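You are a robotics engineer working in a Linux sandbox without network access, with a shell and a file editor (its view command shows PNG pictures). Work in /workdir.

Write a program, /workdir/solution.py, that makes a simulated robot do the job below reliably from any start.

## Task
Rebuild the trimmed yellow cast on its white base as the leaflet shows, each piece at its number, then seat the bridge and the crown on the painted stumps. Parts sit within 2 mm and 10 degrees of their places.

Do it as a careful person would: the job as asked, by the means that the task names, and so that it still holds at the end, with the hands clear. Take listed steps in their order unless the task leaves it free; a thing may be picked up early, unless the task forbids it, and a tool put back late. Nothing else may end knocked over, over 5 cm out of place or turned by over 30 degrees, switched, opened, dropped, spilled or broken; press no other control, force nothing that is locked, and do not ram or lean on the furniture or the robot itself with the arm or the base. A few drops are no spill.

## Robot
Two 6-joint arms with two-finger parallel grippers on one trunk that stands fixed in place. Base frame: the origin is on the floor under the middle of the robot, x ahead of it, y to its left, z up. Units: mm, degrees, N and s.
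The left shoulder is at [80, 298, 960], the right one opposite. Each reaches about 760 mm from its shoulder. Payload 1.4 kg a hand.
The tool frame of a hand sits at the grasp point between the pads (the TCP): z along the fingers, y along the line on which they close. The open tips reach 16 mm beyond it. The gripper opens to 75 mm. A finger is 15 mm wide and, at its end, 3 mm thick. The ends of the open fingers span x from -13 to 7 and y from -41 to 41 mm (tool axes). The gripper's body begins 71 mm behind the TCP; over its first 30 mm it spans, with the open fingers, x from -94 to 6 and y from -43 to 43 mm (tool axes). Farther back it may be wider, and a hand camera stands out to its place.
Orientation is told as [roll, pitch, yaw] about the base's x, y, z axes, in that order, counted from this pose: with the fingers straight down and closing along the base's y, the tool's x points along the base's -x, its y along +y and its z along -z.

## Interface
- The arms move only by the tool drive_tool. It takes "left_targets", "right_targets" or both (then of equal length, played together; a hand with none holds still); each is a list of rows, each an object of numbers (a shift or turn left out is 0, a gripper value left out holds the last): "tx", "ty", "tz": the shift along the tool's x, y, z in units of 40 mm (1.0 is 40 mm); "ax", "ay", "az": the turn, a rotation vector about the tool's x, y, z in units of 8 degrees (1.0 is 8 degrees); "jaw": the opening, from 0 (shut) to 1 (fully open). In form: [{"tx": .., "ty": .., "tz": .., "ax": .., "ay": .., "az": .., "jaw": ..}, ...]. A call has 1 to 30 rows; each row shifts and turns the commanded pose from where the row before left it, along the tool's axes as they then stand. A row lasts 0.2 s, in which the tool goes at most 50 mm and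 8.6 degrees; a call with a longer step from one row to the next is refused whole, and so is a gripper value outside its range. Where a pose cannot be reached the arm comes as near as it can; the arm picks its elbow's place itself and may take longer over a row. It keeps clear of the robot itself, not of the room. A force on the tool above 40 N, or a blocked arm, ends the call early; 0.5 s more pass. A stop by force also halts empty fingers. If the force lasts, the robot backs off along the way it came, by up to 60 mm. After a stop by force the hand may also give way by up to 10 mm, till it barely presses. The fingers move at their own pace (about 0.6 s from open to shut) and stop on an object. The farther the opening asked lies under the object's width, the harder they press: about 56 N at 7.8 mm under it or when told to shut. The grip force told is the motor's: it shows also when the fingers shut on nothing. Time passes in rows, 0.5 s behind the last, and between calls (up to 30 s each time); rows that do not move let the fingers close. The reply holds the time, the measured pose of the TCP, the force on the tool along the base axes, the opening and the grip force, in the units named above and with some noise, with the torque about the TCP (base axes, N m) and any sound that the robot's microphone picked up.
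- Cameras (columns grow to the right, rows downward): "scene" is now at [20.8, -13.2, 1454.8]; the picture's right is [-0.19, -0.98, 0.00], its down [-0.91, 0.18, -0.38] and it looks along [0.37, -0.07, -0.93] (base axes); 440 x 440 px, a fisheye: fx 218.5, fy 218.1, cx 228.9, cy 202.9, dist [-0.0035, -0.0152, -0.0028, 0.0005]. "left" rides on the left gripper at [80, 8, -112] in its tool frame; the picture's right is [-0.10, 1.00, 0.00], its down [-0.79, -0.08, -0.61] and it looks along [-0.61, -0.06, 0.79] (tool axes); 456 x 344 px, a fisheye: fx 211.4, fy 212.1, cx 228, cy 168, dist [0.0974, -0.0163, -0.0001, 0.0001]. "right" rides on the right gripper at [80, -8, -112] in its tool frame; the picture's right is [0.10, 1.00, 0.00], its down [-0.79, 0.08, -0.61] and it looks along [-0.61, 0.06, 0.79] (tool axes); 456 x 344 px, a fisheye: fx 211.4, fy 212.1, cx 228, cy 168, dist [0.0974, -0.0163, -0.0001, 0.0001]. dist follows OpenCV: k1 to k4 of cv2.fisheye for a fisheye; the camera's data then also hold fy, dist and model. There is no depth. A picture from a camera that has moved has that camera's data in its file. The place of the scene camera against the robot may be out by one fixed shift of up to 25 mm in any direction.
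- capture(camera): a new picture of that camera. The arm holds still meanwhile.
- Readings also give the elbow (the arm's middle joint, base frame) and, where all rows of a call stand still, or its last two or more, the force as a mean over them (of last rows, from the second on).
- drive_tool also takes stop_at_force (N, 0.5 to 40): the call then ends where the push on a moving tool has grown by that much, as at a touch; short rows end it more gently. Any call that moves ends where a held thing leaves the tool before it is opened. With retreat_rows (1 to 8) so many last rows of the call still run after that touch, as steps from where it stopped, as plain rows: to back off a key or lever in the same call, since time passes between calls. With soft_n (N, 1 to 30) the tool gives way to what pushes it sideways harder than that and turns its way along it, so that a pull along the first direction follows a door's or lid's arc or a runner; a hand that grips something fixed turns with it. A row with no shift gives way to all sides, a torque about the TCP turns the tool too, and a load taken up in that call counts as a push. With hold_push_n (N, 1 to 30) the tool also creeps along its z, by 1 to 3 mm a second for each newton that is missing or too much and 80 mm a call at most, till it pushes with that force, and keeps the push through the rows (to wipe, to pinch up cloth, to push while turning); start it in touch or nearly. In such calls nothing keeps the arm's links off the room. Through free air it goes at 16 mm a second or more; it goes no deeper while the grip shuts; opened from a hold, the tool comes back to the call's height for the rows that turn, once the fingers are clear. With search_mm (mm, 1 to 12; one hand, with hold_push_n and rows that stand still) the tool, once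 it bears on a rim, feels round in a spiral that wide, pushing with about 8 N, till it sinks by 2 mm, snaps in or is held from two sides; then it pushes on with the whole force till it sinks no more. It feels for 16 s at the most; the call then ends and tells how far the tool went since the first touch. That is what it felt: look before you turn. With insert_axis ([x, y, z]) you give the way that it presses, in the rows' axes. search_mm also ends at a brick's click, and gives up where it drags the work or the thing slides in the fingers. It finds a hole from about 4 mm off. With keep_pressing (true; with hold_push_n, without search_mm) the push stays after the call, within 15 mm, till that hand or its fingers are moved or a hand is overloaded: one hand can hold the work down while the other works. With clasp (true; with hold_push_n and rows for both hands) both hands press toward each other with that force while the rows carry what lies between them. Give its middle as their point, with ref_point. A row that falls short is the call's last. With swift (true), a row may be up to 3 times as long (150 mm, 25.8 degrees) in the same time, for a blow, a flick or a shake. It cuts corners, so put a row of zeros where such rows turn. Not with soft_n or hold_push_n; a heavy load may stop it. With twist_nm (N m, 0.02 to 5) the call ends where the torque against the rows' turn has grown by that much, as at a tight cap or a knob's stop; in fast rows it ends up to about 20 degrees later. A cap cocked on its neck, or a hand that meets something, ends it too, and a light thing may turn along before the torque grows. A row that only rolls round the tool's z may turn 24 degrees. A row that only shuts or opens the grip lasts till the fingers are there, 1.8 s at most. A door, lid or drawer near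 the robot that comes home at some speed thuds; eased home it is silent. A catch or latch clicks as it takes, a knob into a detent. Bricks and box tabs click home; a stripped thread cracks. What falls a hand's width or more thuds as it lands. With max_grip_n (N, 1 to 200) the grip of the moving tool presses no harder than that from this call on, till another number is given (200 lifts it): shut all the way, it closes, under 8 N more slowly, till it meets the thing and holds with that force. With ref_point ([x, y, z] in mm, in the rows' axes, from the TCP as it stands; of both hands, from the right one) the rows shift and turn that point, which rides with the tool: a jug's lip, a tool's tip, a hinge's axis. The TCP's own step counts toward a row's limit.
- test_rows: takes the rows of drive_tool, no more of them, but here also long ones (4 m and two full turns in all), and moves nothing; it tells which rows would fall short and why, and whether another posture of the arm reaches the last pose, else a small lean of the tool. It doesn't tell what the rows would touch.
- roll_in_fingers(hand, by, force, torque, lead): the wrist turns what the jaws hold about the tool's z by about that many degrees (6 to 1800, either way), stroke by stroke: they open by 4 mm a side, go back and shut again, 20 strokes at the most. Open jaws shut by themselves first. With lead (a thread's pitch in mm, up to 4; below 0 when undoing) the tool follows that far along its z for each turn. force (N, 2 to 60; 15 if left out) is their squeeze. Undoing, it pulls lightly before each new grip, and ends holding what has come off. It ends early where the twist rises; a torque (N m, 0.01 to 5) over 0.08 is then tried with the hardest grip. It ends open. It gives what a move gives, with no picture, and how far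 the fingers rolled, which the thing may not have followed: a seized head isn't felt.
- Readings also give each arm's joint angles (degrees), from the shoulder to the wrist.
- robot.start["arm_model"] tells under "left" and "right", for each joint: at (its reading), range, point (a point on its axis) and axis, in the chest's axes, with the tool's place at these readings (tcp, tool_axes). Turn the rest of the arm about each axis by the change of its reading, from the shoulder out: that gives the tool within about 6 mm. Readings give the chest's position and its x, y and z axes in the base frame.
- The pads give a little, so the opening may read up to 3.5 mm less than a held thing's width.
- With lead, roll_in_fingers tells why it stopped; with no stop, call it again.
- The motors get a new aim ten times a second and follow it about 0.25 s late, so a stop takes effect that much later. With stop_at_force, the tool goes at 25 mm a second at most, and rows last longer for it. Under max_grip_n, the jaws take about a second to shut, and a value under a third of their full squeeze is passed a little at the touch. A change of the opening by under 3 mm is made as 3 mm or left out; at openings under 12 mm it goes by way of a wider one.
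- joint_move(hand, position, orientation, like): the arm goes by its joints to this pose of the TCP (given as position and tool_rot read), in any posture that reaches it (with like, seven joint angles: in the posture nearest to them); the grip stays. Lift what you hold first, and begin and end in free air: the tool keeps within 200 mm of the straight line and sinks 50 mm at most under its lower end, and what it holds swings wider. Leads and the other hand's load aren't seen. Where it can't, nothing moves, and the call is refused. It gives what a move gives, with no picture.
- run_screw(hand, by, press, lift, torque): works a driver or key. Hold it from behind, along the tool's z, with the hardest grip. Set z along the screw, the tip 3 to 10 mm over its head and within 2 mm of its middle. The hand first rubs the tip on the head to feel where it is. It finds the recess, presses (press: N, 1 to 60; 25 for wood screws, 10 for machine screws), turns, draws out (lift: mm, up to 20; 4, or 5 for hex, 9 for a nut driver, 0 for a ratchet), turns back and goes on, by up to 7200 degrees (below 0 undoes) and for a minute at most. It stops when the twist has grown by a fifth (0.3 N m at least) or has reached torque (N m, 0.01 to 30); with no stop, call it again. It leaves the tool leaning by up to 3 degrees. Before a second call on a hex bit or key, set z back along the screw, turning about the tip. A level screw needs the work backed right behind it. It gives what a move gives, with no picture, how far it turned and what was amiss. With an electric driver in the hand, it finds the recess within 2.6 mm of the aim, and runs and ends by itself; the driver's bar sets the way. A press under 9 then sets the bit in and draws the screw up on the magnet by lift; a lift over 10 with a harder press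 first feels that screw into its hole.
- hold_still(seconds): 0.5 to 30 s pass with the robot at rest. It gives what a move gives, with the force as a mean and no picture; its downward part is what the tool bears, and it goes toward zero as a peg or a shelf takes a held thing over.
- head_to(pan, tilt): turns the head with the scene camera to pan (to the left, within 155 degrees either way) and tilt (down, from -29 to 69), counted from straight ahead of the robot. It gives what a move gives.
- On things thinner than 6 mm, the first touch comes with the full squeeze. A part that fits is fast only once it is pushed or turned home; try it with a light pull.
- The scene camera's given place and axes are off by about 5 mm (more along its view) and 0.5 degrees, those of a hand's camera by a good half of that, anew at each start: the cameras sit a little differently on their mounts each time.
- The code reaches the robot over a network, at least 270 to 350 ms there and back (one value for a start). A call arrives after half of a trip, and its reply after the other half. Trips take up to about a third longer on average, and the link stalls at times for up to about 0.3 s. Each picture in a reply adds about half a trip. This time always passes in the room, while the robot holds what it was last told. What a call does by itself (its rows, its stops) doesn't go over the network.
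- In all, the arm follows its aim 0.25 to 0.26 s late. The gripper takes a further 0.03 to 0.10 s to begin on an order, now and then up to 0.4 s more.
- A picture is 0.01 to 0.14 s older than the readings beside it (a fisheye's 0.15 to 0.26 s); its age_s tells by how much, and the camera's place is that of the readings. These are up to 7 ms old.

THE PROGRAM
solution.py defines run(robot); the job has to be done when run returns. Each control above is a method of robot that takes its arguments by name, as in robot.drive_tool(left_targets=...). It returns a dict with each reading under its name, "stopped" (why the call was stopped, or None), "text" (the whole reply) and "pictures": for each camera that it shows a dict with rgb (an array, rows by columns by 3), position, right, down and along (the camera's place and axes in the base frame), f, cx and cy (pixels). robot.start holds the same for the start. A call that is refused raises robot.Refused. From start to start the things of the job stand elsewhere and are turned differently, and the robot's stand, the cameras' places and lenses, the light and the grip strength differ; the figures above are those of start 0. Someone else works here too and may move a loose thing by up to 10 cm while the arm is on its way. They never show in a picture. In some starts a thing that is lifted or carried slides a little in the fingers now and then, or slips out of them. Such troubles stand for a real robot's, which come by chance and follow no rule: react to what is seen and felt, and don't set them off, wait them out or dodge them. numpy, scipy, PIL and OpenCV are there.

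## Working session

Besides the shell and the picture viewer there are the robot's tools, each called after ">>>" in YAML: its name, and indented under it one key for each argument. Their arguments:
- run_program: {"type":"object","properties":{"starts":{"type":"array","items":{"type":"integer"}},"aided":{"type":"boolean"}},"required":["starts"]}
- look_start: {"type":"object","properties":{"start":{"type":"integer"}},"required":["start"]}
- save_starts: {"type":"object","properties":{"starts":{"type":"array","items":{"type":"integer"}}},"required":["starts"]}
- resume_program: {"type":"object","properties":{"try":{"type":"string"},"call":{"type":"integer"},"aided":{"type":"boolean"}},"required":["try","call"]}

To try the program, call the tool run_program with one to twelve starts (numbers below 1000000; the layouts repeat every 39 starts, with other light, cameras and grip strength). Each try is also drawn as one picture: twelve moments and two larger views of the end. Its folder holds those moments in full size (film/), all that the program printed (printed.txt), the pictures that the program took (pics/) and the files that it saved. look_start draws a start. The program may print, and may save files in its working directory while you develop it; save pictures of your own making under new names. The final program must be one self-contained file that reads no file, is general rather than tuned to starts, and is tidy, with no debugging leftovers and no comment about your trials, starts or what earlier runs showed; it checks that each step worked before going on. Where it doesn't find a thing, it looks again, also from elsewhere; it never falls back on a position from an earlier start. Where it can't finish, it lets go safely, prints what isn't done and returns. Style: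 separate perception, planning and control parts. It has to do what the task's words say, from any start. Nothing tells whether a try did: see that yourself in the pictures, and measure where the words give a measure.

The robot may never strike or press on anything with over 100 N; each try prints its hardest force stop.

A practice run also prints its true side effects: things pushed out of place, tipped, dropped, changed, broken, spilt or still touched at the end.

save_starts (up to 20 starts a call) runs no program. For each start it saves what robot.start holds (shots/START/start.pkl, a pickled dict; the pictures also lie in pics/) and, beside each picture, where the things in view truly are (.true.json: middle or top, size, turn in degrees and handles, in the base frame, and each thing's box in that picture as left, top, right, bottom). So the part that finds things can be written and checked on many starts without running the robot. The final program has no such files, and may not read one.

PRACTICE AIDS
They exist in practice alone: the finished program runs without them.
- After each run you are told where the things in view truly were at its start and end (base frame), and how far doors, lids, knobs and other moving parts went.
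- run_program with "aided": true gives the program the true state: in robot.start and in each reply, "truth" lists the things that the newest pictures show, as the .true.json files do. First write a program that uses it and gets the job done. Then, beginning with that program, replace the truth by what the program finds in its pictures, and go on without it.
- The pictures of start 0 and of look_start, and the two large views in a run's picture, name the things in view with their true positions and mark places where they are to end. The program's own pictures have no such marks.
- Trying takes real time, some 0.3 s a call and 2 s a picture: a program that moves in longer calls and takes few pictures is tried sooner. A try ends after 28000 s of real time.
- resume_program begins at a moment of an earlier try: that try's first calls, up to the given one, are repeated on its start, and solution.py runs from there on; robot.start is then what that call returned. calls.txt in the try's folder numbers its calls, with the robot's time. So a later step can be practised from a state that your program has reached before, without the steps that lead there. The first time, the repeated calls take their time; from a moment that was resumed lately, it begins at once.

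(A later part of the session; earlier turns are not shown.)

```bash
cd /workdir && cat src/57_grips.py
```

```text
# ======================================================================================
# Planning: how to grip a part, and where to put it down for another grip.
# ======================================================================================

PICK_PLAY, RELEASE_PLAY = 14.0, 9.0


@dataclass
class Grips:
    """Ways to hold a part: the tool's poses in the part's frame, the widths held, and how poor each grip is."""
    poses: np.ndarray
    widths: np.ndarray
    costs: np.ndarray
    rough: bool = False

    def __getitem__(self, index):
        return Grips(self.poses[index], self.widths[index], self.costs[index], self.rough)


def grips_across(part, frame):
    """The grips that close along the y axis of a frame on the part, rated by how the pads bear."""
    step, half, far = 0.5, 90, 1e5
    x, z = np.meshgrid(*[np.arange(-half, half + 1) * step] * 2, indexing="ij")
    faces = []
    for side in (1, -1):
        eye = apply(frame, (0, side * far, 0))
        distance, _ = part.shape.cast(eye, unit(apply(frame, np.c_[x.ravel(), 0 * x.ravel(), z.ravel()]) - eye))
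        faces.append(np.maximum(far - distance, -99).reshape(x.shape).astype(np.float32))
    pad = np.array([(u, v) for v in np.arange(15.5, -4, -1.2) for u in np.arange(5.7, v - 21.7, -1.2)])
    places = np.stack(np.meshgrid(*[np.arange(-10, 10.1, 1.0)] * 2, indexing="ij"), -1)
    found = []
    for angle, flip in itertools.product(np.arange(-180, 180, 7.5), (0, 180)):
        axes = turn("y", angle) @ turn("z", flip) @ FINGERS_DOWN
        points = places[:, :, None] + (pad - PAD_MIDDLE[::2]) @ axes[:3:2, :3:2].T
        cells = np.round(points / step).astype(int) + half
        heights = np.array([face[cells[..., 0], cells[..., 1]] for face in faces])
        tops = heights.max(-1)
        bearing = np.clip(1 - (tops[..., None] - heights) / 0.9, 0, 1) * (heights > -99)
        bearing /= bearing.sum(-1, keepdims=True) + 1e-9
        centres = bearing @ pad
        spreads = (np.einsum("sijp,pa,pb->sijab", bearing, pad, pad, optimize=True) - centres[..., None] * centres[..., None, :]).mean(0)
        apart = (centres[0] - centres[1])[..., None]
        skew = (apart * np.linalg.solve(spreads + 0.5 * np.eye(2), apart)).sum((-1, -2))
        size = np.maximum(np.linalg.det(spreads), 0) ** 0.25
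        quality = (size + ndimage.minimum_filter(size, 3)) / 2 * np.exp(-1.2 * skew)
        passes = (np.max(faces, (1, 2))[:, None, None] - tops).max(0) < PICK_PLAY / 3
        for i, j in np.argwhere((quality > 0.5) & passes):
            tool = frame @ shift(places[i, j, 0], (tops[0, i, j] - tops[1, i, j]) / 2, places[i, j, 1]) @ axes @ shift(*-PAD_MIDDLE)
            u, v = centres[:, i, j].mean(0)
            found.append((tool, tops[:, i, j].sum(), quality[i, j], apply(tool, (u, 0, v))))
    return found


def tip_heights(tools, widths):
    """The height of the lowest point of the open fingers."""
    return carried(tools, PAD_CORNERS)[..., 2].min(-1) - np.abs(tools[..., 2, 1]) * (widths + PICK_PLAY + 6) / 2


def fair_grips(tools, widths, floor):
    """Which tool poses come from above, close about level and keep the fingers over a floor."""
    return (tip_heights(tools, widths) > floor + 0.3) & (tools[:, 2, 2] < -0.55) & (np.abs(tools[:, 2, 1]) < 0.5)


def beside_neighbour(part, tools, widths):
    """Which grips keep the fingers off the piece that was seated last while a piece goes in."""
    other = PIECES[max(PIECES.index(part) - 1, 0)] if part in PIECES else part
    if other is part:
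        return np.ones(len(tools), bool)
    points = finger_points(0.0)
    points = points[points[:, 2] > 0]
    points = points + (widths[:, None, None] - 1) / 2 * np.repeat([[0, -1, 0], [0, 1, 0]], len(points) // 2, 0)
    return other.shape.distance(carried(inverse(other.seat) @ part.seat @ lifted(tools, 0.55 * part.entry), points)).min(1) > 1.3


@functools.lru_cache(maxsize=None)
def grips_of(part):
    """The fair grips of a part: across the arch, along it and, on a wide part, over its height."""
    body = shift(0, 0, 5)
    turns = [turn("z", yaw) for yaw in ((0, 45, 90, 135) if part is CROWN else (0, 90))]
    if part.wide:
        x, y, _ = part.hull[part.hull[:, 0].argmax()] - part.hull[part.hull[:, 0].argmin()]
        turns = [turn("z", yaw) for yaw in (-16, -8, 0, 8, 16, 90 + np.degrees(np.arctan2(y, x)))] + [turn("x", 90)]
    poses, widths, quality, contacts = map(np.array, zip(*(grip for axes in turns for grip in grips_across(part, body @ axes))))
    fair = [fair_grips(pose @ poses, widths, 0.0) for pose in [shift(0, 0, -0.27 * part.entry), shift(0, 0, 0.3 * part.foot)] + part.rests]
    fair += [fair_grips(pose @ poses, widths, -1.2) for pose in part.rests[1:3]]
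    usual = quality[fair[0] & (poses[:, 2, 2] < -0.9) & (np.abs(poses[:, 1, 1]) > 0.9)].max()
    costs = 2.0 * np.maximum(np.log(usual / quality), -0.05) + 0.07 * np.linalg.norm(contacts - body[:3, 3], axis=1)
    costs += 3 * np.abs(poses[:, 0, 1] * poses[:, 1, 1]) * (part is CROWN)
    fair.append(fair[0] & (costs < 2.5))
    fair[-1][fair[-1]] = beside_neighbour(part, poses[fair[-1]], widths[fair[-1]])
    classes = np.unique(poses[:, :3, :3].round(2).reshape(-1, 9), axis=0, return_inverse=True)[1].ravel()
    keep = np.zeros(len(costs), bool)
    for first, second in itertools.combinations_with_replacement(fair, 2):
        order = np.array([k for k in np.lexsort((costs, classes)) if first[k] and second[k] and costs[k] < 2.5], int)
        keep[order[np.arange(len(order)) - np.searchsorted(classes[order], classes[order]) < 4]] = True
    return Grips(poses, widths, costs)[keep]


def rough_grips(find, floor):
    """Grips from all sides that merely pinch a part where it lies, and may turn it as they close."""
    points, centre = apply(find.pose, find.part.shape.points), apply(find.pose, centre_of_mass(find.part.shape))
    tools = upright_tool(*(a.ravel() for a in np.meshgrid(np.arange(0, 360, 10), np.arange(-48, 37, 7), np.arange(-24, 25, 8))))
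    across = (points - centre) @ tools[:, :3, 1].T
    widths = np.ptp(across, axis=0)
    tools[:, :3, 3] = centre + tools[:, :3, 1] * (across.max(0) - widths / 2)[:, None] - tools[:, :3, :3] @ PAD_MIDDLE
    tools = lifted(tools, np.maximum(floor + 0.6 - tip_heights(tools, widths), 0))
    x, y, z = np.moveaxis(np.einsum("npi,nij->npj", points - tools[:, None, :3, 3], tools[:, :3, :3]), -1, 0)
    on_pad = (z < 14) & (z > -8) & (x < 4.5) & (x > z - 20)
    contacts = []
    for side in (1, -1):
        height = np.where(on_pad, side * y, -99)
        bearing = np.clip(height - height.max(1, keepdims=True) + 1.2, 0, 1)
        contacts.append(np.stack([(bearing * axis).sum(1) / bearing.sum(1) for axis in (x, y, z)], -1))
    span = contacts[0] - contacts[1]
    skew = np.hypot(span[:, 0], span[:, 2]) / np.maximum(span[:, 1], 0.1)
    costs = 2 * skew + 0.05 * widths + 0.15 * np.maximum(on_pad.mean(1).max() / (on_pad.mean(1) + 0.01), 1) + 2 * np.abs(tools[:, 2, 1])
    return Grips(inverse(find.pose) @ tools, widths, costs, True)[(span[:, 1] > 4) & (skew < 0.7)]


def view_costs(tools):
    """How poorly the camera tells where a part is on the bench: it should not look along it."""
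    eyes = unit(carried(tools, camera_mount("left")[None, :3, 3] * [1, 0, 1])[:, 0] - carried(tools, PAD_MIDDLE[None])[:, 0])
    return np.float32(6 * np.maximum(0.55 - eyes[:, 2], 0))


def lowest_seen(part, pose, floor):
    """A point near the lower end of what shows of a part."""
    return np.r_[apply(pose, part.middle)[:2], max(floor, apply(pose, part.hull)[:, 2].min()) + 3]


def hover_rise(tools, part, pose):
    """How far over its grips of a lying or standing part the open hand is clear of it."""
    return apply(pose, part.hull)[:, 2].max() + 15 - carried(tools, PAD_CORNERS)[..., 2].min(-1)


def lifted(tools, rise):
    tools = np.array(tools)
    tools[..., 2, 3] += rise
    return tools


def squared(held, grip):
    """A part's pose in the tool's frame as flat pads leave it: off the grip that was meant only along them."""
    pad = shift(*PAD_MIDDLE)
    slip = to_twist(inverse(pad) @ held @ grip @ pad) * [1, 0, 1, 0, 1, 0]
    return pad @ from_twist(slip) @ inverse(grip @ pad)


def poised(part, rest):
    """The pose to let a part go at. A curved piece overhangs its peg inward, and would rock over from a lean outward."""
    return rest @ turn("x", -2.0 * (part.wide and part in PIECES and lean(rest) < 1))


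def landing_beside(part, seated):
    """A place in the frame of a part's seat where it lands flat, clear of the hole and of its neighbours."""
    if part not in PIECES:
        return np.array([0.0, -2.8])
    index, across = PIECES.index(part), np.zeros(3)
    for other, end, way in zip((index - 1, index + 1), ENDS[index], (1, -1)):
        if 0 <= other < len(PIECES) and PIECES[other] in seated:
            across += way * (inverse(part.seat) @ arch_pose(end))[:3, 0]
    return (3.0 * across + [0, -3.0, 0])[:2]


def toll(lack, give):
    """The cost of going beyond a bound, by a lack of at most some give."""
    return np.where(lack < give, 2.0 * np.maximum(lack, 0), np.inf)


def reach_costs(calibrations, tools, rises, give=0.0):
    """The strain on the arms at tool poses and at some heights over them."""
    costs = np.zeros((len(calibrations),) + tools.shape[:-2])
    for cost, calibration in zip(costs, calibrations):
        for rise in rises:
            joints = calibration.joints_for(lifted(tools, rise))
            margin = calibration.kinematics.margin(joints)
            strain = 0.06 * np.maximum(11 - margin, 0) + 0.02 * np.maximum(45 - joints[..., 2], 0) + np.abs(joints[..., 4] - 90) / 150
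            cost[...] = np.maximum(cost, strain + toll((3 - margin) / 2, give))
    return costs


def add_crowding(room, part, costs, tools, openings, least, wanted, give=0.0):
    """Adds the cost of the room that the hand lacks to those of the costs that are finite."""
    live = np.flatnonzero(np.isfinite(costs).any(0))
    for opening in np.unique(np.round(openings[live] * 2)):
        some = live[np.round(openings[live] * 2) == opening]
        body, tips = room.clearance(tools[some], opening / 2, part)
        lack = 0.04 * np.maximum(16 - body, 0) + 0.3 * np.maximum(wanted - tips, 0)
        costs[:, some] += lack + toll(np.maximum((7 - body) / 3, 2 * (least - tips)), give)


class Planner:
    """Finds the grip that takes a part to its seat, if need be by way of the bench and further grips.

    Costs come as arrays with a row for each arm and a column for each grip.
    """

    STAGE_COST, ROUGH_COST, SEAT_HOVER, GIVE = 3.0, 6.0, 33.0, 1.4

    def __init__(self, part, room, calibrations, shunned=(), give=0.0):
        self.part, self.room, self.calibrations, self.grips = part, room, calibrations, grips_of(part)
        self.shunned, self.give = shunned, give
        self.own = self.own_costs(self.grips)
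        self.finish = self.seat_costs(self.grips)
        self.stages, self.table, self.checked = [], np.zeros((0,) + self.own.shape), []
        self.dimness = None
        self.unused_rests = [part.rests[:1], part.rests[1:]]

    def own_costs(self, grips):
        """The costs of the grips themselves; they grow with each time that a like one was taken."""
        costs = np.tile(grips.costs, (len(self.calibrations), 1))
        for arm, grip in self.shunned:
            costs[arm] += 0.8 * (np.einsum("nij,ij->n", grips.poses[:, :3, :3], grip[:3, :3]) > 2.9)
        return costs

    def start_costs(self, grips, find, floor):
        return self.own_costs(grips) + self.rest_costs(grips, find.pose, floor) + view_costs(find.pose @ grips.poses)

    def seat_costs(self, grips, give=0.0):
        """The costs of seating the part; a grip that has been taken already is allowed some give."""
        part, seat, give = self.part, self.room.base @ self.part.seat, max(give, self.give)
        tools, hover = seat @ grips.poses, self.SEAT_HOVER + part.foot - part.seat[2, 3]
        sight = unit(carried(grips.poses, self.calibrations[0].mount[None, :3, 3] * [1, 0, 1])[:, 0])
        slant, tilt = np.degrees(np.arccos(np.clip([sight[:, 2], -grips.poses[:, 2, 2]], -1, 1)))
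        low = carried(tools, PAD_CORNERS)[..., 2].min(-1) - self.room.base[2, 3]
        costs = (reach_costs(self.calibrations, tools, (0, hover), give) + 0.012 * tilt
                 + 0.05 * np.maximum(np.abs(slant - 36) - 18, 0) + 0.2 * np.maximum(3 - low, 0))
        costs[:, (tilt > 55 + 3 * give) | (slant > 76 + 3 * give) | (low < -0.32 * part.entry - give)] = np.inf
        entered, deep = (lifted(tools, np.maximum(share * part.entry + 0.7 * give, 1 - low)) for share in (0.55, 0.3))
        add_crowding(self.room, part, costs, entered, grips.widths - 1, 0.2, 2.0, give)
        add_crowding(self.room, part, costs, deep, grips.widths - 1, -3.0, 0.5, give)
        add_crowding(self.room, part, costs, deep, grips.widths + RELEASE_PLAY, 0.5, 1.5, give)
        add_crowding(self.room, part, costs, lifted(tools, hover), grips.widths, 3, 0, give)
        return costs

    def rest_costs(self, grips, pose, floor, thorough=True):
        """The costs of gripping the part, or letting it go, where it rests at a pose."""
        tools, give = pose @ grips.poses, max(self.GIVE, self.give)
        costs = np.full((len(self.calibrations), len(tools)), np.inf)
        tips, fair = tip_heights(tools, grips.widths) - floor, fair_grips(tools, grips.widths, floor - give)
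        body = np.zeros(len(tools))
        body[fair] = carried(tools[fair], HAND_CORNERS)[..., 2].min(-1) - BENCH
        fair &= body > 7 - 3 * give
        rise = hover_rise(tools[fair], self.part, pose)
        costs[:, fair] = (reach_costs(self.calibrations, tools[fair], (0, rise) if thorough else (rise,), give)
                          + 0.6 * (1 + tools[fair, 2, 2]) + toll(0.3 - tips[fair], np.inf)
                          + (0 if thorough else toll((7 - body[fair]) / 3, np.inf)))
        if thorough:
            openings = grips.widths + PICK_PLAY
            for opening, least, wanted in ((openings, 0.5, 3), (grips.widths - 1, 0.0, 0)):
                add_crowding(self.room, self.part, costs, lifted(tools, np.maximum(4 - tips, 0)), opening, least, wanted, give)
            add_crowding(self.room, self.part, costs, lifted(tools, 30), openings, 3, 0, give)
            live, foot = np.isfinite(costs).any(0), lowest_seen(self.part, pose, floor)
            for rise in (0, 25):
                eyes = (lifted(tools[live], rise) @ self.calibrations[0].mount)[:, :3, 3]
                costs[:, live] += 0.12 * self.room.hidden(foot, eyes, self.part)
        return costs

    def add_stages(self, rests, near):
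        """Adds the poses of those rests on clear spots of the bench to the places for a change of grip."""
        room_left = ndimage.distance_transform_edt(self.room.open_bench) * CELL
        for find in self.room.loose.values():
            if find.part is not self.part:
                room_left = np.minimum(room_left, np.linalg.norm(GRID[..., :2] - find.middle[:2], axis=2) - 15)
        reach = np.min([np.linalg.norm((GRID - c.kinematics.root)[..., :2], axis=2) for c in self.calibrations], 0)
        merit = np.minimum(room_left, 60) - 0.15 * np.maximum(reach - 420, 0) - 0.3 * np.maximum(290 - GRID[..., 0], 0)
        merit[room_left < 24] = -np.inf
        for _ in range(9):
            cell = np.unravel_index(merit.argmax(), merit.shape)
            if not np.isfinite(merit[cell]):
                break
            spot = GRID[cell]
            merit[np.linalg.norm(GRID - spot, axis=2) < 55] = -np.inf
            way = np.linalg.norm(spot - near) + np.linalg.norm(spot - self.room.base[:3, 3])
            cost = self.STAGE_COST + way / 1000 + 0.01 * max(50 - room_left[cell], 0)
            self.stages += [(shift(*spot) @ turn("z", yaw) @ rest, cost + 0.04 * rank ** 2)
                            for rank, rest in enumerate(rests) for yaw in range(0, 360, 20)]
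        rows = [np.float32(self.rest_costs(self.grips, pose, BENCH, False)) for pose, _ in self.stages[len(self.table):]]
        self.table = np.array(list(self.table) + rows, np.float32).reshape((-1,) + self.own.shape)
        self.checked += [False] * len(rows)
        self.dimness = np.array([view_costs(pose @ self.grips.poses) for pose, _ in self.stages])[:, None]

    def values(self):
        """What is left to pay from each stage on, and from each grip on."""
        fees, value, onward = np.array([cost for _, cost in self.stages]), self.finish, np.zeros(0)
        for _ in range(4 if self.stages else 0):
            onward = fees + (self.table + self.dimness + np.float32(self.own + value)).min((1, 2))
            value = np.minimum(self.finish, (self.table + np.float32(onward)[:, None, None]).min(0))
        return onward, value

    def solve(self, near, choose):
        """The first step of the cheapest plan; choose gives that step, its cost, and the stage that it leads to."""
        while True:
            for _ in range(40):
                onward, value = self.values()
                step, cost, stage = choose(onward, value)
                if not np.isfinite(cost) or stage is None or self.checked[stage]:
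                    break
                self.table[stage], self.checked[stage] = self.rest_costs(self.grips, self.stages[stage][0], BENCH), True
            if cost < (np.inf if self.stages or not self.unused_rests else self.STAGE_COST + 1):
                return step
            if not self.unused_rests:
                raise NoGrip("no grip takes the %s to its seat" % self.part.name)
            self.add_stages(self.unused_rests.pop(0), near)

    def first_grip(self, find):
        """The arm's index and the grip for a part where it was found; a rough one, if no other leads to the seat."""
        floor = self.room.base[2, 3] if find.floor is None else find.floor
        start = self.start_costs(self.grips, find, floor)

        def choose(onward, value):
            arm, grip = np.unravel_index((start + value).argmin(), start.shape)
            staged = value[arm, grip] < self.finish[arm, grip]
            return (arm, self.grips[grip]), (start + value)[arm, grip], (self.table[:, arm, grip] + onward).argmin() if staged else None

        if not np.isfinite(self.finish).any():
            raise NoGrip("no grip takes the %s to its seat" % self.part.name)
        if find.sure and start.min() < self.ROUGH_COST:
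            with contextlib.suppress(NoGrip):
                return self.solve(find.middle, choose)
        rough = rough_grips(find, floor)
        costs = self.start_costs(rough, find, floor)
        if not np.isfinite(costs).any():
            return self.solve(find.middle, choose)
        arm, grip = np.unravel_index(costs.argmin(), costs.shape)
        return arm, rough[grip]

    def destination(self, arm, held, width, near, must_stage=False, up=None):
        """Where to put down a part that an arm holds, or None if it can go to its seat.

        If up is given, that direction of the part has to point up.
        """
        grip = Grips(inverse(held)[None], np.array([width]), np.zeros(1))
        direct = np.inf if must_stage else self.seat_costs(grip, self.GIVE)[arm, 0]
        if np.isfinite(direct) and (not self.stages or direct < self.STAGE_COST + 1):
            return None
        if up is not None:
            up = max((rest[2, :3] for rest in self.part.rests), key=lambda axis: axis @ up)

        def choose(onward, _):
            best = (None, direct, None)
            for stage in np.argsort(onward):
                if onward[stage] >= best[1]:
                    break
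                pose = self.stages[stage][0]
                if up is not None and pose[2, :3] @ up < 0.999:
                    continue
                if onward[stage] + self.rest_costs(grip, pose, BENCH, False)[arm, 0] < best[1]:
                    cost = onward[stage] + self.rest_costs(grip, pose, BENCH, True)[arm, 0]
                    best = min(best, (pose, cost, stage), key=lambda item: item[1])
            return best

        return self.solve(near, choose)

    def resting_place(self, arm, held, width):
        """Any pose at which an arm can put down the part that it holds."""
        grip = Grips(inverse(held)[None], np.array([width]), np.zeros(1))
        self.add_stages(self.part.rests, self.room.base[:3, 3])
        for pose, _ in sorted(self.stages, key=lambda stage: stage[1]):
            if np.isfinite(self.rest_costs(grip, pose, BENCH)[arm, 0]):
                return pose
        raise NoGrip("there is no place to put the %s down" % self.part.name)
```

```bash
cd /workdir && cat src/75_handling.py
```

```text
# ======================================================================================
# Control: picking parts up, putting them down and seating them.
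# ======================================================================================

@dataclass
class Hold:
    """A part in a hand: the grip that was meant, its pose in the tool's frame, and the opening that was read on it."""
    arm: Arm
    find: Find
    grip: Grips
    pose: np.ndarray
    opening: float
    doubt: float

    @property
    def part(self):
        return self.find.part

    @property
    def square_pose(self):
        return squared(self.pose, self.grip.poses)

    @property
    def load(self):
        return apply(self.pose, self.part.hull)

    @property
    def foot(self):
        """The middle of the part's lower end, in the tool's frame."""
        return apply(self.pose, (0, 0, -self.part.foot))

    def tool_for(self, pose):
        return pose @ inverse(self.pose)


class Aim:
    """How far a held part's foot may truly be from where it is seen, given where it came to bear.

    Places are in the seat's frame, with z the height over being home. The sight of the foot errs
    mostly along the line of sight, and a little to the near side; a landing beside the hole tells
    by how much. Now and then the part has also slid unseen.
    """

    def __init__(self, part, sight, doubt):
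        self.entry, self.window = part.entry, 1.0 if part.foot else 0.75
        random, count = np.random.default_rng(0), 12000
        errors = random.normal(size=(count, 1)) * doubt * sight + random.normal(size=(count, 3)) * (0.5, 0.5, 0.4)
        kind = random.random((count, 1))
        slides = random.normal((0, 0, -1.5), (1.2, 0.6, 2.0), (count, 3))
        self.errors = 1.3 * sight + errors * np.where(kind < 0.2, 2.0, 1.0) + slides * (kind > 0.9)
        self.belief = np.ones(count) / count
        self.lead = np.zeros(2)

    @property
    def place(self):
        """Where the foot had best be seen as it meets the hole."""
        marks = np.arange(-6, 6.1, 0.2)
        chances = ndimage.gaussian_filter(np.histogram2d(*-self.errors[:, :2].T, marks, weights=self.belief)[0], 3)
        cell = np.unravel_index(chances.argmax(), chances.shape)
        return np.r_[marks[list(cell)] + 0.1, self.entry - self.belief @ self.errors[:, 2]]

    def weigh(self, seen):
        """The belief after the foot was seen to bear somewhere."""
        true = seen + self.errors
        over = np.exp(-(np.linalg.norm(true[:, :2], axis=1) / (self.window + 0.15)) ** 4)
        height = true[:, 2] - self.entry
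        on_top = np.exp(-0.5 * (height / 0.5) ** 2) / 1.25
        sunk = ((height < 0) & (true[:, 2] > -0.8)) / (self.entry + 0.8)
        belief = self.belief * (over * (0.75 * sunk + 0.25 * on_top) + (1 - over) * (0.8 * on_top + 0.02 * sunk)
                                + 0.02 * (height > 0) + 1e-4)
        return belief / belief.sum()

    def height(self, seen):
        """How high over its home the part likely is."""
        return seen[2] + self.weigh(seen) @ self.errors[:, 2]

    def well_in(self, seen):
        """Whether the part is likely so far in that it can be let go."""
        true = seen + self.errors
        return self.weigh(seen) @ ((np.linalg.norm(true[:, :2], axis=1) < self.window + 0.8) & (true[:, 2] < 0.65 * self.entry)) > 0.65

    def missed(self, seen, aimed):
        self.lead = np.clip(0.8 * self.lead + 0.3 * np.clip(aimed[:2] - seen[:2], -2, 2), -2, 2)
        self.belief = self.weigh(seen)


class Handler(Workplace):
    GRIP_FORCE = 25.0

    def __init__(self, robot):
        super().__init__(robot)
        self.hold = None
        self.cast_in_doubt = False

    def clear_view(self, arm, find, older=None):
        """A view of a loose part. Where something may be in the way, an older view serves, or else one from higher up."""
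        for _ in range(3 * (find.floor is not None)):
            eye = arm.calibration.camera(arm.joints)[:3, 3]
            if self.room.hidden(lowest_seen(find.part, find.pose, find.floor), eye, find.part) < 3:
                break
            if older is not None:
                return older
            arm.rise(15)
        return replace(self.view(arm, find.part), shaded=True)

    def sight(self, view, find, across, up, yaw=2.0, toppled=False):
        """Fits a loose part that may be off by those spreads, or even have toppled, to a view.

        Returns its find, and its pose as this very view has it.
        """
        if find.floor is None:
            base = self.base_in(view, self.room.base, (find.part.shape, find.pose), 3.5)
            return find, base @ inverse(self.room.base) @ find.pose
        view = self.with_cast(view)
        options = []
        for reach in (0, 3 + 2 * across, 18):
            patch = Patch(find.seen_in(view), find.part.material, middle_of(np.vstack(find.lumps())), reach)
            options.append(refit(find, [view], [patch], across, up, 0.4, 0.3 if find.part is CROWN else yaw))
            seen, fit = max(options, key=lambda item: item[0].score - 0.008 * np.sum((item[0].middle - find.middle) ** 2) / across ** 2)
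            if reach and seen.score > 0.8 and fit.support > 0.45:
                break
        shot(self.active, view, 'sight', [(find.part, fit.pose)], score=seen.score, support=fit.support, d=change_between(find.pose, fit.pose), guess=find, first=yaw>2) #DEV
        if seen.score < 0.55 or fit.support < 0.35 or (toppled and lies_otherwise(seen, view)):
            self.room.lose(find.part, find.middle)
            raise Trouble("the %s is not where it was" % find.part.name)
        self.room.loose[find.part] = seen
        return seen, turned_to(fit.pose, seen.pose, find.part.middle)

    def feel_floor(self, arm, find, tool, width):
        """Touches down beside a part with the open fingers, if there is room, to learn the height of what bears it."""
        if find.floor is None:
            return None
        drop = tip_heights(tool, width) - find.floor
        tool = lifted(tool, -drop)
        body, tips = self.room.clearance(lifted(tool, 4), width + PICK_PLAY, find.part)
        roomy = body > 11 and tips > 1 and arm.kinematics.margin(arm.calibration.joints_for(tool)) > 2
        if not ((roomy or drop < 3) and arm.lower(tool)):
            return None
        off = tip_heights(arm.tool, width) - find.floor + 0.3
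        if off > 8:
            self.room.lose(find.part, find.middle)
            raise Trouble("the fingers do not get down beside the %s" % find.part.name)
        return off

    def pick(self, find, arm, grip):
        """Takes a part with a grip and lifts it clear."""
        part, tool = find.part, find.pose @ grip.poses
        rise = hover_rise(tool, part, find.pose)
        arm.jaw = (grip.widths + PICK_PLAY) / FULL_OPENING
        self.travel(arm, arm.calibration.joints_for(lifted(tool, rise)))
        arm.reset_command()
        view = self.clear_view(arm, find)
        planned, (find, pose) = find, self.sight(view, find, 5, 2.5, 5.0)
        if np.any(np.greater(separation(planned.pose, find.pose), (12, 15))):
            raise Trouble("the %s has been moved" % part.name)

        def goal():
            tool = pose @ grip.poses
            tool = turned_to(tool, arm.tool, PAD_MIDDLE) if separation(tool, arm.tool)[1] < 3.5 else tool
            return tool if find.floor is None else lifted(tool, max(0, find.floor + 0.6 - tip_heights(tool, grip.widths)))

        for _ in range(3):
            arm.slide(lifted(goal(), rise - 10))
            view = self.clear_view(arm, find, view)
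            _, pose = self.sight(view, find, 2.5, 2.0)
            if np.linalg.norm(arm.miss(goal(), PAD_MIDDLE)[:2]) < 3:
                break
        off = self.feel_floor(arm, find, goal(), grip.widths)
        if off is not None:
            find = find.on_floor(find.floor + off, pose, view.camera[:3, 3])
            view = self.clear_view(arm, find, view)
            find, pose = self.sight(view, find, 3, 0.5)
        arm.slide(goal(), 5)
        closing = unit(arm.tool[:3, 1] * [1, 1, 0])
        axes = np.array([closing, np.cross(closing, (0, 0, 1)), (0, 0, 1)])
        allowed = np.array([2.0, 1.4, 1.2] if part in PIECES and lean(find.pose) < 1 else [2.0, 1.2, 0.8])
        for tries in range(9):
            view = self.clear_view(arm, find, view)
            _, pose = self.sight(view, find, *((2.5, 2.0) if off is None else (1.5, 0.6)))
            miss = arm.miss(goal(), PAD_MIDDLE)
            excess = np.abs(axes @ miss[:3] / allowed).max()
            if excess < 1 + 0.15 * tries or tries == 8:
                break
            arm.nudge(miss, PAD_MIDDLE, (1, 1, 1.5, 0.25, 0.25, 0.25))
        if excess > 2.2:
            raise Trouble("the fingers do not get to the %s" % part.name)
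        before = arm.tool #DEV
        arm.set_fingers(0, 7, max_grip_n=self.GRIP_FORCE)
        say('pick', part.name, arm.hand, 'tilt', round(np.degrees(np.arcsin(tool[2, 0]))), 'off', off and round(off, 1), 'tries', tries, (axes@miss[:3]).round(1), 'w', round(grip.widths, 1), arm.opening, 'sc %.2f' % find.score, 'sank', fmt(change_between(before, arm.tool))[:3]) #DEV
        self.room.lose(part, find.middle)
        self.cast_in_doubt |= find.floor is None or find.floor > BENCH + 40
        if not (2 if grip.rough else grip.widths - 4) < arm.opening < grip.widths + (4 if grip.rough else 1.5):
            raise Trouble("the fingers do not hold the %s as meant" % part.name)
        self.hold = Hold(arm, find, grip, squared(inverse(arm.tool) @ pose, grip.poses), arm.opening, 2.5 if off is None else 1.2)
        arm.rise(13, 4)
        arm.rise(24 - 10 * (not find.racked))
        self.hold.pose = self.watch_hold(self.view(arm))

    def watch_hold(self, view, cast=None):
        """Checks the held part in a view. Returns its pose in the tool's frame."""
        hold = self.hold
        if hold.arm.opening < hold.opening - 3.5:
            raise Trouble("the %s has left the fingers" % hold.part.name)
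        if hold.grip.rough:
            return hold.pose
        bodies = [] if cast is None else [(cast_shape(tuple(self.room.seated)), cast)]
        local = in_frame(replace(view, shaded=True), hold.arm.tool, bodies)
        fit, score, slid = track_held(local, hold.part, hold.pose, -hold.arm.tool[2, :3])
        shot(hold.arm, view, 'held', [(hold.part, hold.arm.tool @ fit.pose)], cast=cast, seated=list(self.room.seated), score=score, support=fit.support, held=hold.pose, d=change_between(hold.pose, fit.pose)) #DEV
        if slid:
            say('slid', fmt(change_between(hold.pose, fit.pose))) #DEV
            hold.pose, hold.doubt = fit.pose, 2.5
        return fit.pose

    def let_go(self, play):
        """Eases the grip off so that nothing is flung, opens the fingers by some play, and draws them up."""
        hold, self.hold = self.hold, None
        hold.arm.relax()
        hold.arm.set_fingers(0, 5, max_grip_n=2)
        note(kind='eased', was=hold.opening, now=hold.arm.opening, force=hold.arm.reply[hold.arm.hand + '_grip_force']) #DEV
        hold.arm.set_fingers(hold.opening + 2.5, 4)
        hold.arm.set_fingers(hold.opening + 1 + play, max_grip_n=self.GRIP_FORCE)
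        hold.arm.rise(hover_rise(hold.arm.tool, hold.part, hold.arm.tool @ hold.pose))

    def put_down(self, pose):
        """Sets the held part on the bench at a pose, and takes the hand's weight off it before letting go."""
        hold, arm = self.hold, self.hold.arm
        rest, pose = pose, poised(hold.part, pose)
        self.travel(arm, arm.calibration.joints_for(lifted(hold.tool_for(pose), 28)), hold.load)
        arm.reset_command()
        self.watch_hold(self.view(arm))
        hold.pose = hold.square_pose
        arm.slide(lifted(hold.tool_for(pose), 7))
        if not arm.lower(hold.tool_for(shift(*(arm.tool @ hold.pose - pose)[:2, 3], 0) @ pose)):
            raise Trouble("the %s does not meet the bench" % hold.part.name)
        point = hold.load[apply(arm.tool, hold.load)[:, 2].argmin()]
        free = lifted(turned_to(arm.tool, hold.tool_for(pose), point), 1.3)
        for tries in range(6):
            miss = arm.miss(free, point)
            if abs(miss[2]) < 0.9 + 0.1 * tries and np.linalg.norm(miss[3:5]) < 0.6 + 0.1 * tries:
                break
            arm.nudge(miss, point, (0.1, 0.1, 1, 1, 1, 0.1))
        find = Find(hold.part, rest).moved_to(arm.tool @ hold.pose)
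        say('put', round(lean(pose)), tries, fmt(change_between(pose, arm.tool @ hold.pose)), miss[2].round(1)) #DEV
        self.let_go(PICK_PLAY - 2)
        if hold.grip.rough:
            return self.room.lose(find.part, find.middle)
        self.room.loose[find.part] = find
        self.room.map_heights()
        self.sight(self.clear_view(arm, find), find, 3, 2.5, 5.0, toppled=True)

    def base_in(self, view, guess, body, play):
        """The base's pose as a view has it, in which one more body may hide it."""
        fit = follow_base(in_frame(view, np.eye(4), [body]), guess, self.room.seated, play)
        note(kind='base', support=fit.support, evidence=fit.evidence, d=change_between(guess, fit.pose)) #DEV
        if fit.support < 0.5:
            shot(self.active, view, 'lost', [], cast=guess, seated=list(self.room.seated), support=fit.support) #DEV
            raise BaseMoved("the base is not where it was")
        return fit.pose

    def watch_seat(self, base, play=2.5):
        """Looks at the held part and the base. Returns the base's pose as this view has it, and the part's in the tool."""
        hold, view = self.hold, self.view(self.hold.arm)
        base = self.base_in(view, base, (hold.part.shape, hold.arm.tool @ hold.pose), play)
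        return base, self.watch_hold(view, base)

    def approach_seat(self, beside):
        """Brings the held part to just over a place beside its seat. Returns what watch_seat does."""
        hold, arm, part = self.hold, self.hold.arm, self.hold.part
        hover = Planner.SEAT_HOVER + part.foot - part.seat[2, 3]
        over = self.room.base @ part.seat @ shift(*beside, hover)
        self.travel(arm, arm.calibration.joints_for(hold.tool_for(over)), hold.load)
        arm.reset_command()
        base, held = self.watch_seat(self.room.base, 4.0)
        if separation(base, self.room.base)[0] > 6:
            self.room.base = shift(*base[:2, 3], BENCH + BASE_HEIGHT) @ turn("z", heading(base))
        for height in (part.entry + 13, part.entry + 4):
            for _ in range(3):
                before, goal = hold.pose, part.seat @ shift(*beside, height)
                arm.slide(base @ goal @ inverse(held), 6)
                base, held = self.watch_seat(base)
                miss = arm.miss(base @ goal @ inverse(held), hold.foot)
                if np.linalg.norm(miss[:2]) < 3 and np.linalg.norm(miss[3:]) < 2.5 and hold.pose is before:
                    break
        return base, held

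    def insert(self):
        """Touches the held part down beside its seat, pecks it in and presses it home."""
        hold, arm, part = self.hold, self.hold.arm, self.hold.part
        beside = landing_beside(part, self.room.seated)
        base, held = self.approach_seat(beside)

        def seen():
            return apply(inverse(base @ part.seat) @ arm.tool @ held, (0, 0, -part.foot)) + [0, 0, part.foot]

        sight = unit((inverse(base @ part.seat) @ arm.tool)[:3, :3] @ (hold.foot - arm.calibration.mount[:3, 3]))
        aim, aimed, bearing, pose = Aim(part, sight, hold.doubt), np.r_[beside, part.entry], False, hold.pose
        line = '' #DEV
        first = base
        for _ in range(12):
            if np.any(np.greater(separation(first, base), 5)):
                break
            arm.peck(arm.miss(base @ part.seat @ shift(*aimed + [*aim.lead, 0]) @ inverse(held), hold.foot), hold.foot, bearing)
            base, held = self.watch_seat(base)
            if hold.pose is not pose:
                aim, pose = Aim(part, sight, hold.doubt), hold.pose
            bearing = True
            line += ' %s' % seen().round(1) #DEV
            if aim.height(seen()) < part.entry - 1.0:
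                for force in (6, 11, 16):
                    before = seen()[2]
                    arm.press(force, hold.foot)
                    base, held = self.watch_seat(base)
                    line += ' P%s' % seen().round(1) #DEV
                    if force > 6 and (aim.height(seen()) < 0.8 or before - seen()[2] < 0.4):
                        break
                if aim.well_in(seen()):
                    say('in', line, 'aim', aim.place.round(1), 'h %.1f' % aim.height(seen()), fmt(to_twist(inverse(base @ part.seat) @ arm.tool @ held))[3:]) #DEV
                    return self.let_go(RELEASE_PLAY - 1)
                aim.missed(seen(), seen())
                arm.relax()
                arm.rise(aim.place[2] + 3 - seen()[2], 4)
                base, held = self.watch_seat(base)
                bearing = False
            else:
                aim.missed(seen(), aimed)
            aimed = aim.place
        say('out', line) #DEV
        raise Stuck("the %s does not go in" % part.name)

    def side_view(self, part, others=()):
        """A near, low view of a part's seat, from another side than the other views."""
        seat = self.room.base @ part.seat
        point = apply(seat, (0, 0, 4))
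        sides = [unit(view.camera[:3, 3] - point) for view in others]
        view = self.close_view(point, lambda d: 2 * np.abs(d[..., 2] - 0.5) + 0.7 * np.maximum(0.7 + d @ seat[:3, 1], 0)
                               + 3 * np.maximum(-0.55 - d @ seat[:3, 0], 0) * (part in PIECES[1:])
                               + sum(2 * np.maximum(d @ side - 0.5, 0) for side in sides))
        if view is None:
            raise Trouble("no arm can look at the seat of the %s" % part.name)
        return view

    def push_home(self, part):
        """Presses on top of a part in its seat with the shut fingers."""
        room, corners = self.room, part.shape.corners
        top = np.r_[0, 0, corners[np.linalg.norm(corners[:, :2], axis=1) < 6, 2].max()]
        tools = upright_tool(*(a.ravel() for a in np.meshgrid(np.arange(0, 360, 15), np.arange(-40, 21, 8))))
        points = np.c_[np.clip(-40 * tools[:, 2, 0], -5, 6), np.zeros(len(tools)), np.full(len(tools), 16.0)]
        tools[:, :3, 3] = apply(room.base @ part.seat, top) - np.einsum("nij,nj->ni", tools[:, :3, :3], points)
        costs = reach_costs([arm.calibration for arm in self.arms], tools, (0, 25)) + 2 * (1 + tools[:, 2, 2])
        add_crowding(room, part, costs, tools, np.zeros(len(tools)), -0.5, 2.5)
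        index, best = np.unravel_index(costs.argmin(), costs.shape)
        if not np.isfinite(costs[index, best]):
            raise Trouble("no hand can press on the %s" % part.name)
        arm, tool, base = self.arms[index], inverse(room.base) @ tools[best], room.base
        arm.jaw = 0.0
        self.travel(arm, arm.calibration.joints_for(lifted(base @ tool, 25)))
        arm.reset_command()
        for height in (12, 7):
            base = follow_base(self.view(arm), base, set_in_order(room.seated + [part]), 3).pose
            arm.slide(lifted(base @ tool, height))
        if arm.lower(base @ tool):
            arm.press(12, points[best], 0.6)
            arm.relax()
        arm.rise(25)

    def check_seat(self, part):
        """Makes sure that a part sits right, pressing it home if it is high; else it counts as loose again."""
        room, views, pushes = self.room, [], 0
        while True:
            views.append(self.side_view(part, views))
            offset, score = fit_seated(views, room.base, part, room.seated)
            shot(self.active, views[-1], 'check', [(part, room.base @ part.seat @ offset)], cast=room.base, seated=list(room.seated), score=score, d=to_twist(offset)) #DEV
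            say('check', fmt(to_twist(offset))[2:], round(score, 2)) #DEV
            if sits_right(offset, score) or (pushes and sits_right(offset, score, 1.8, least=0.75)):
                room.seated = set_in_order(room.seated + [part])
                return
            if len(views) > 1:
                if not sits_right(offset, score, part.entry - 1, 15, 0.68) or pushes == 2:
                    break
                self.push_home(part)
                views, pushes = [], pushes + 1
        room.seated = [other for other in room.seated if other is not part]
        room.lose(part, (room.base @ part.seat)[:3, 3])
        if sits_right(offset, score, np.inf, 180):
            room.loose[part] = Find(part, room.base @ part.seat @ offset, floor=None)
```

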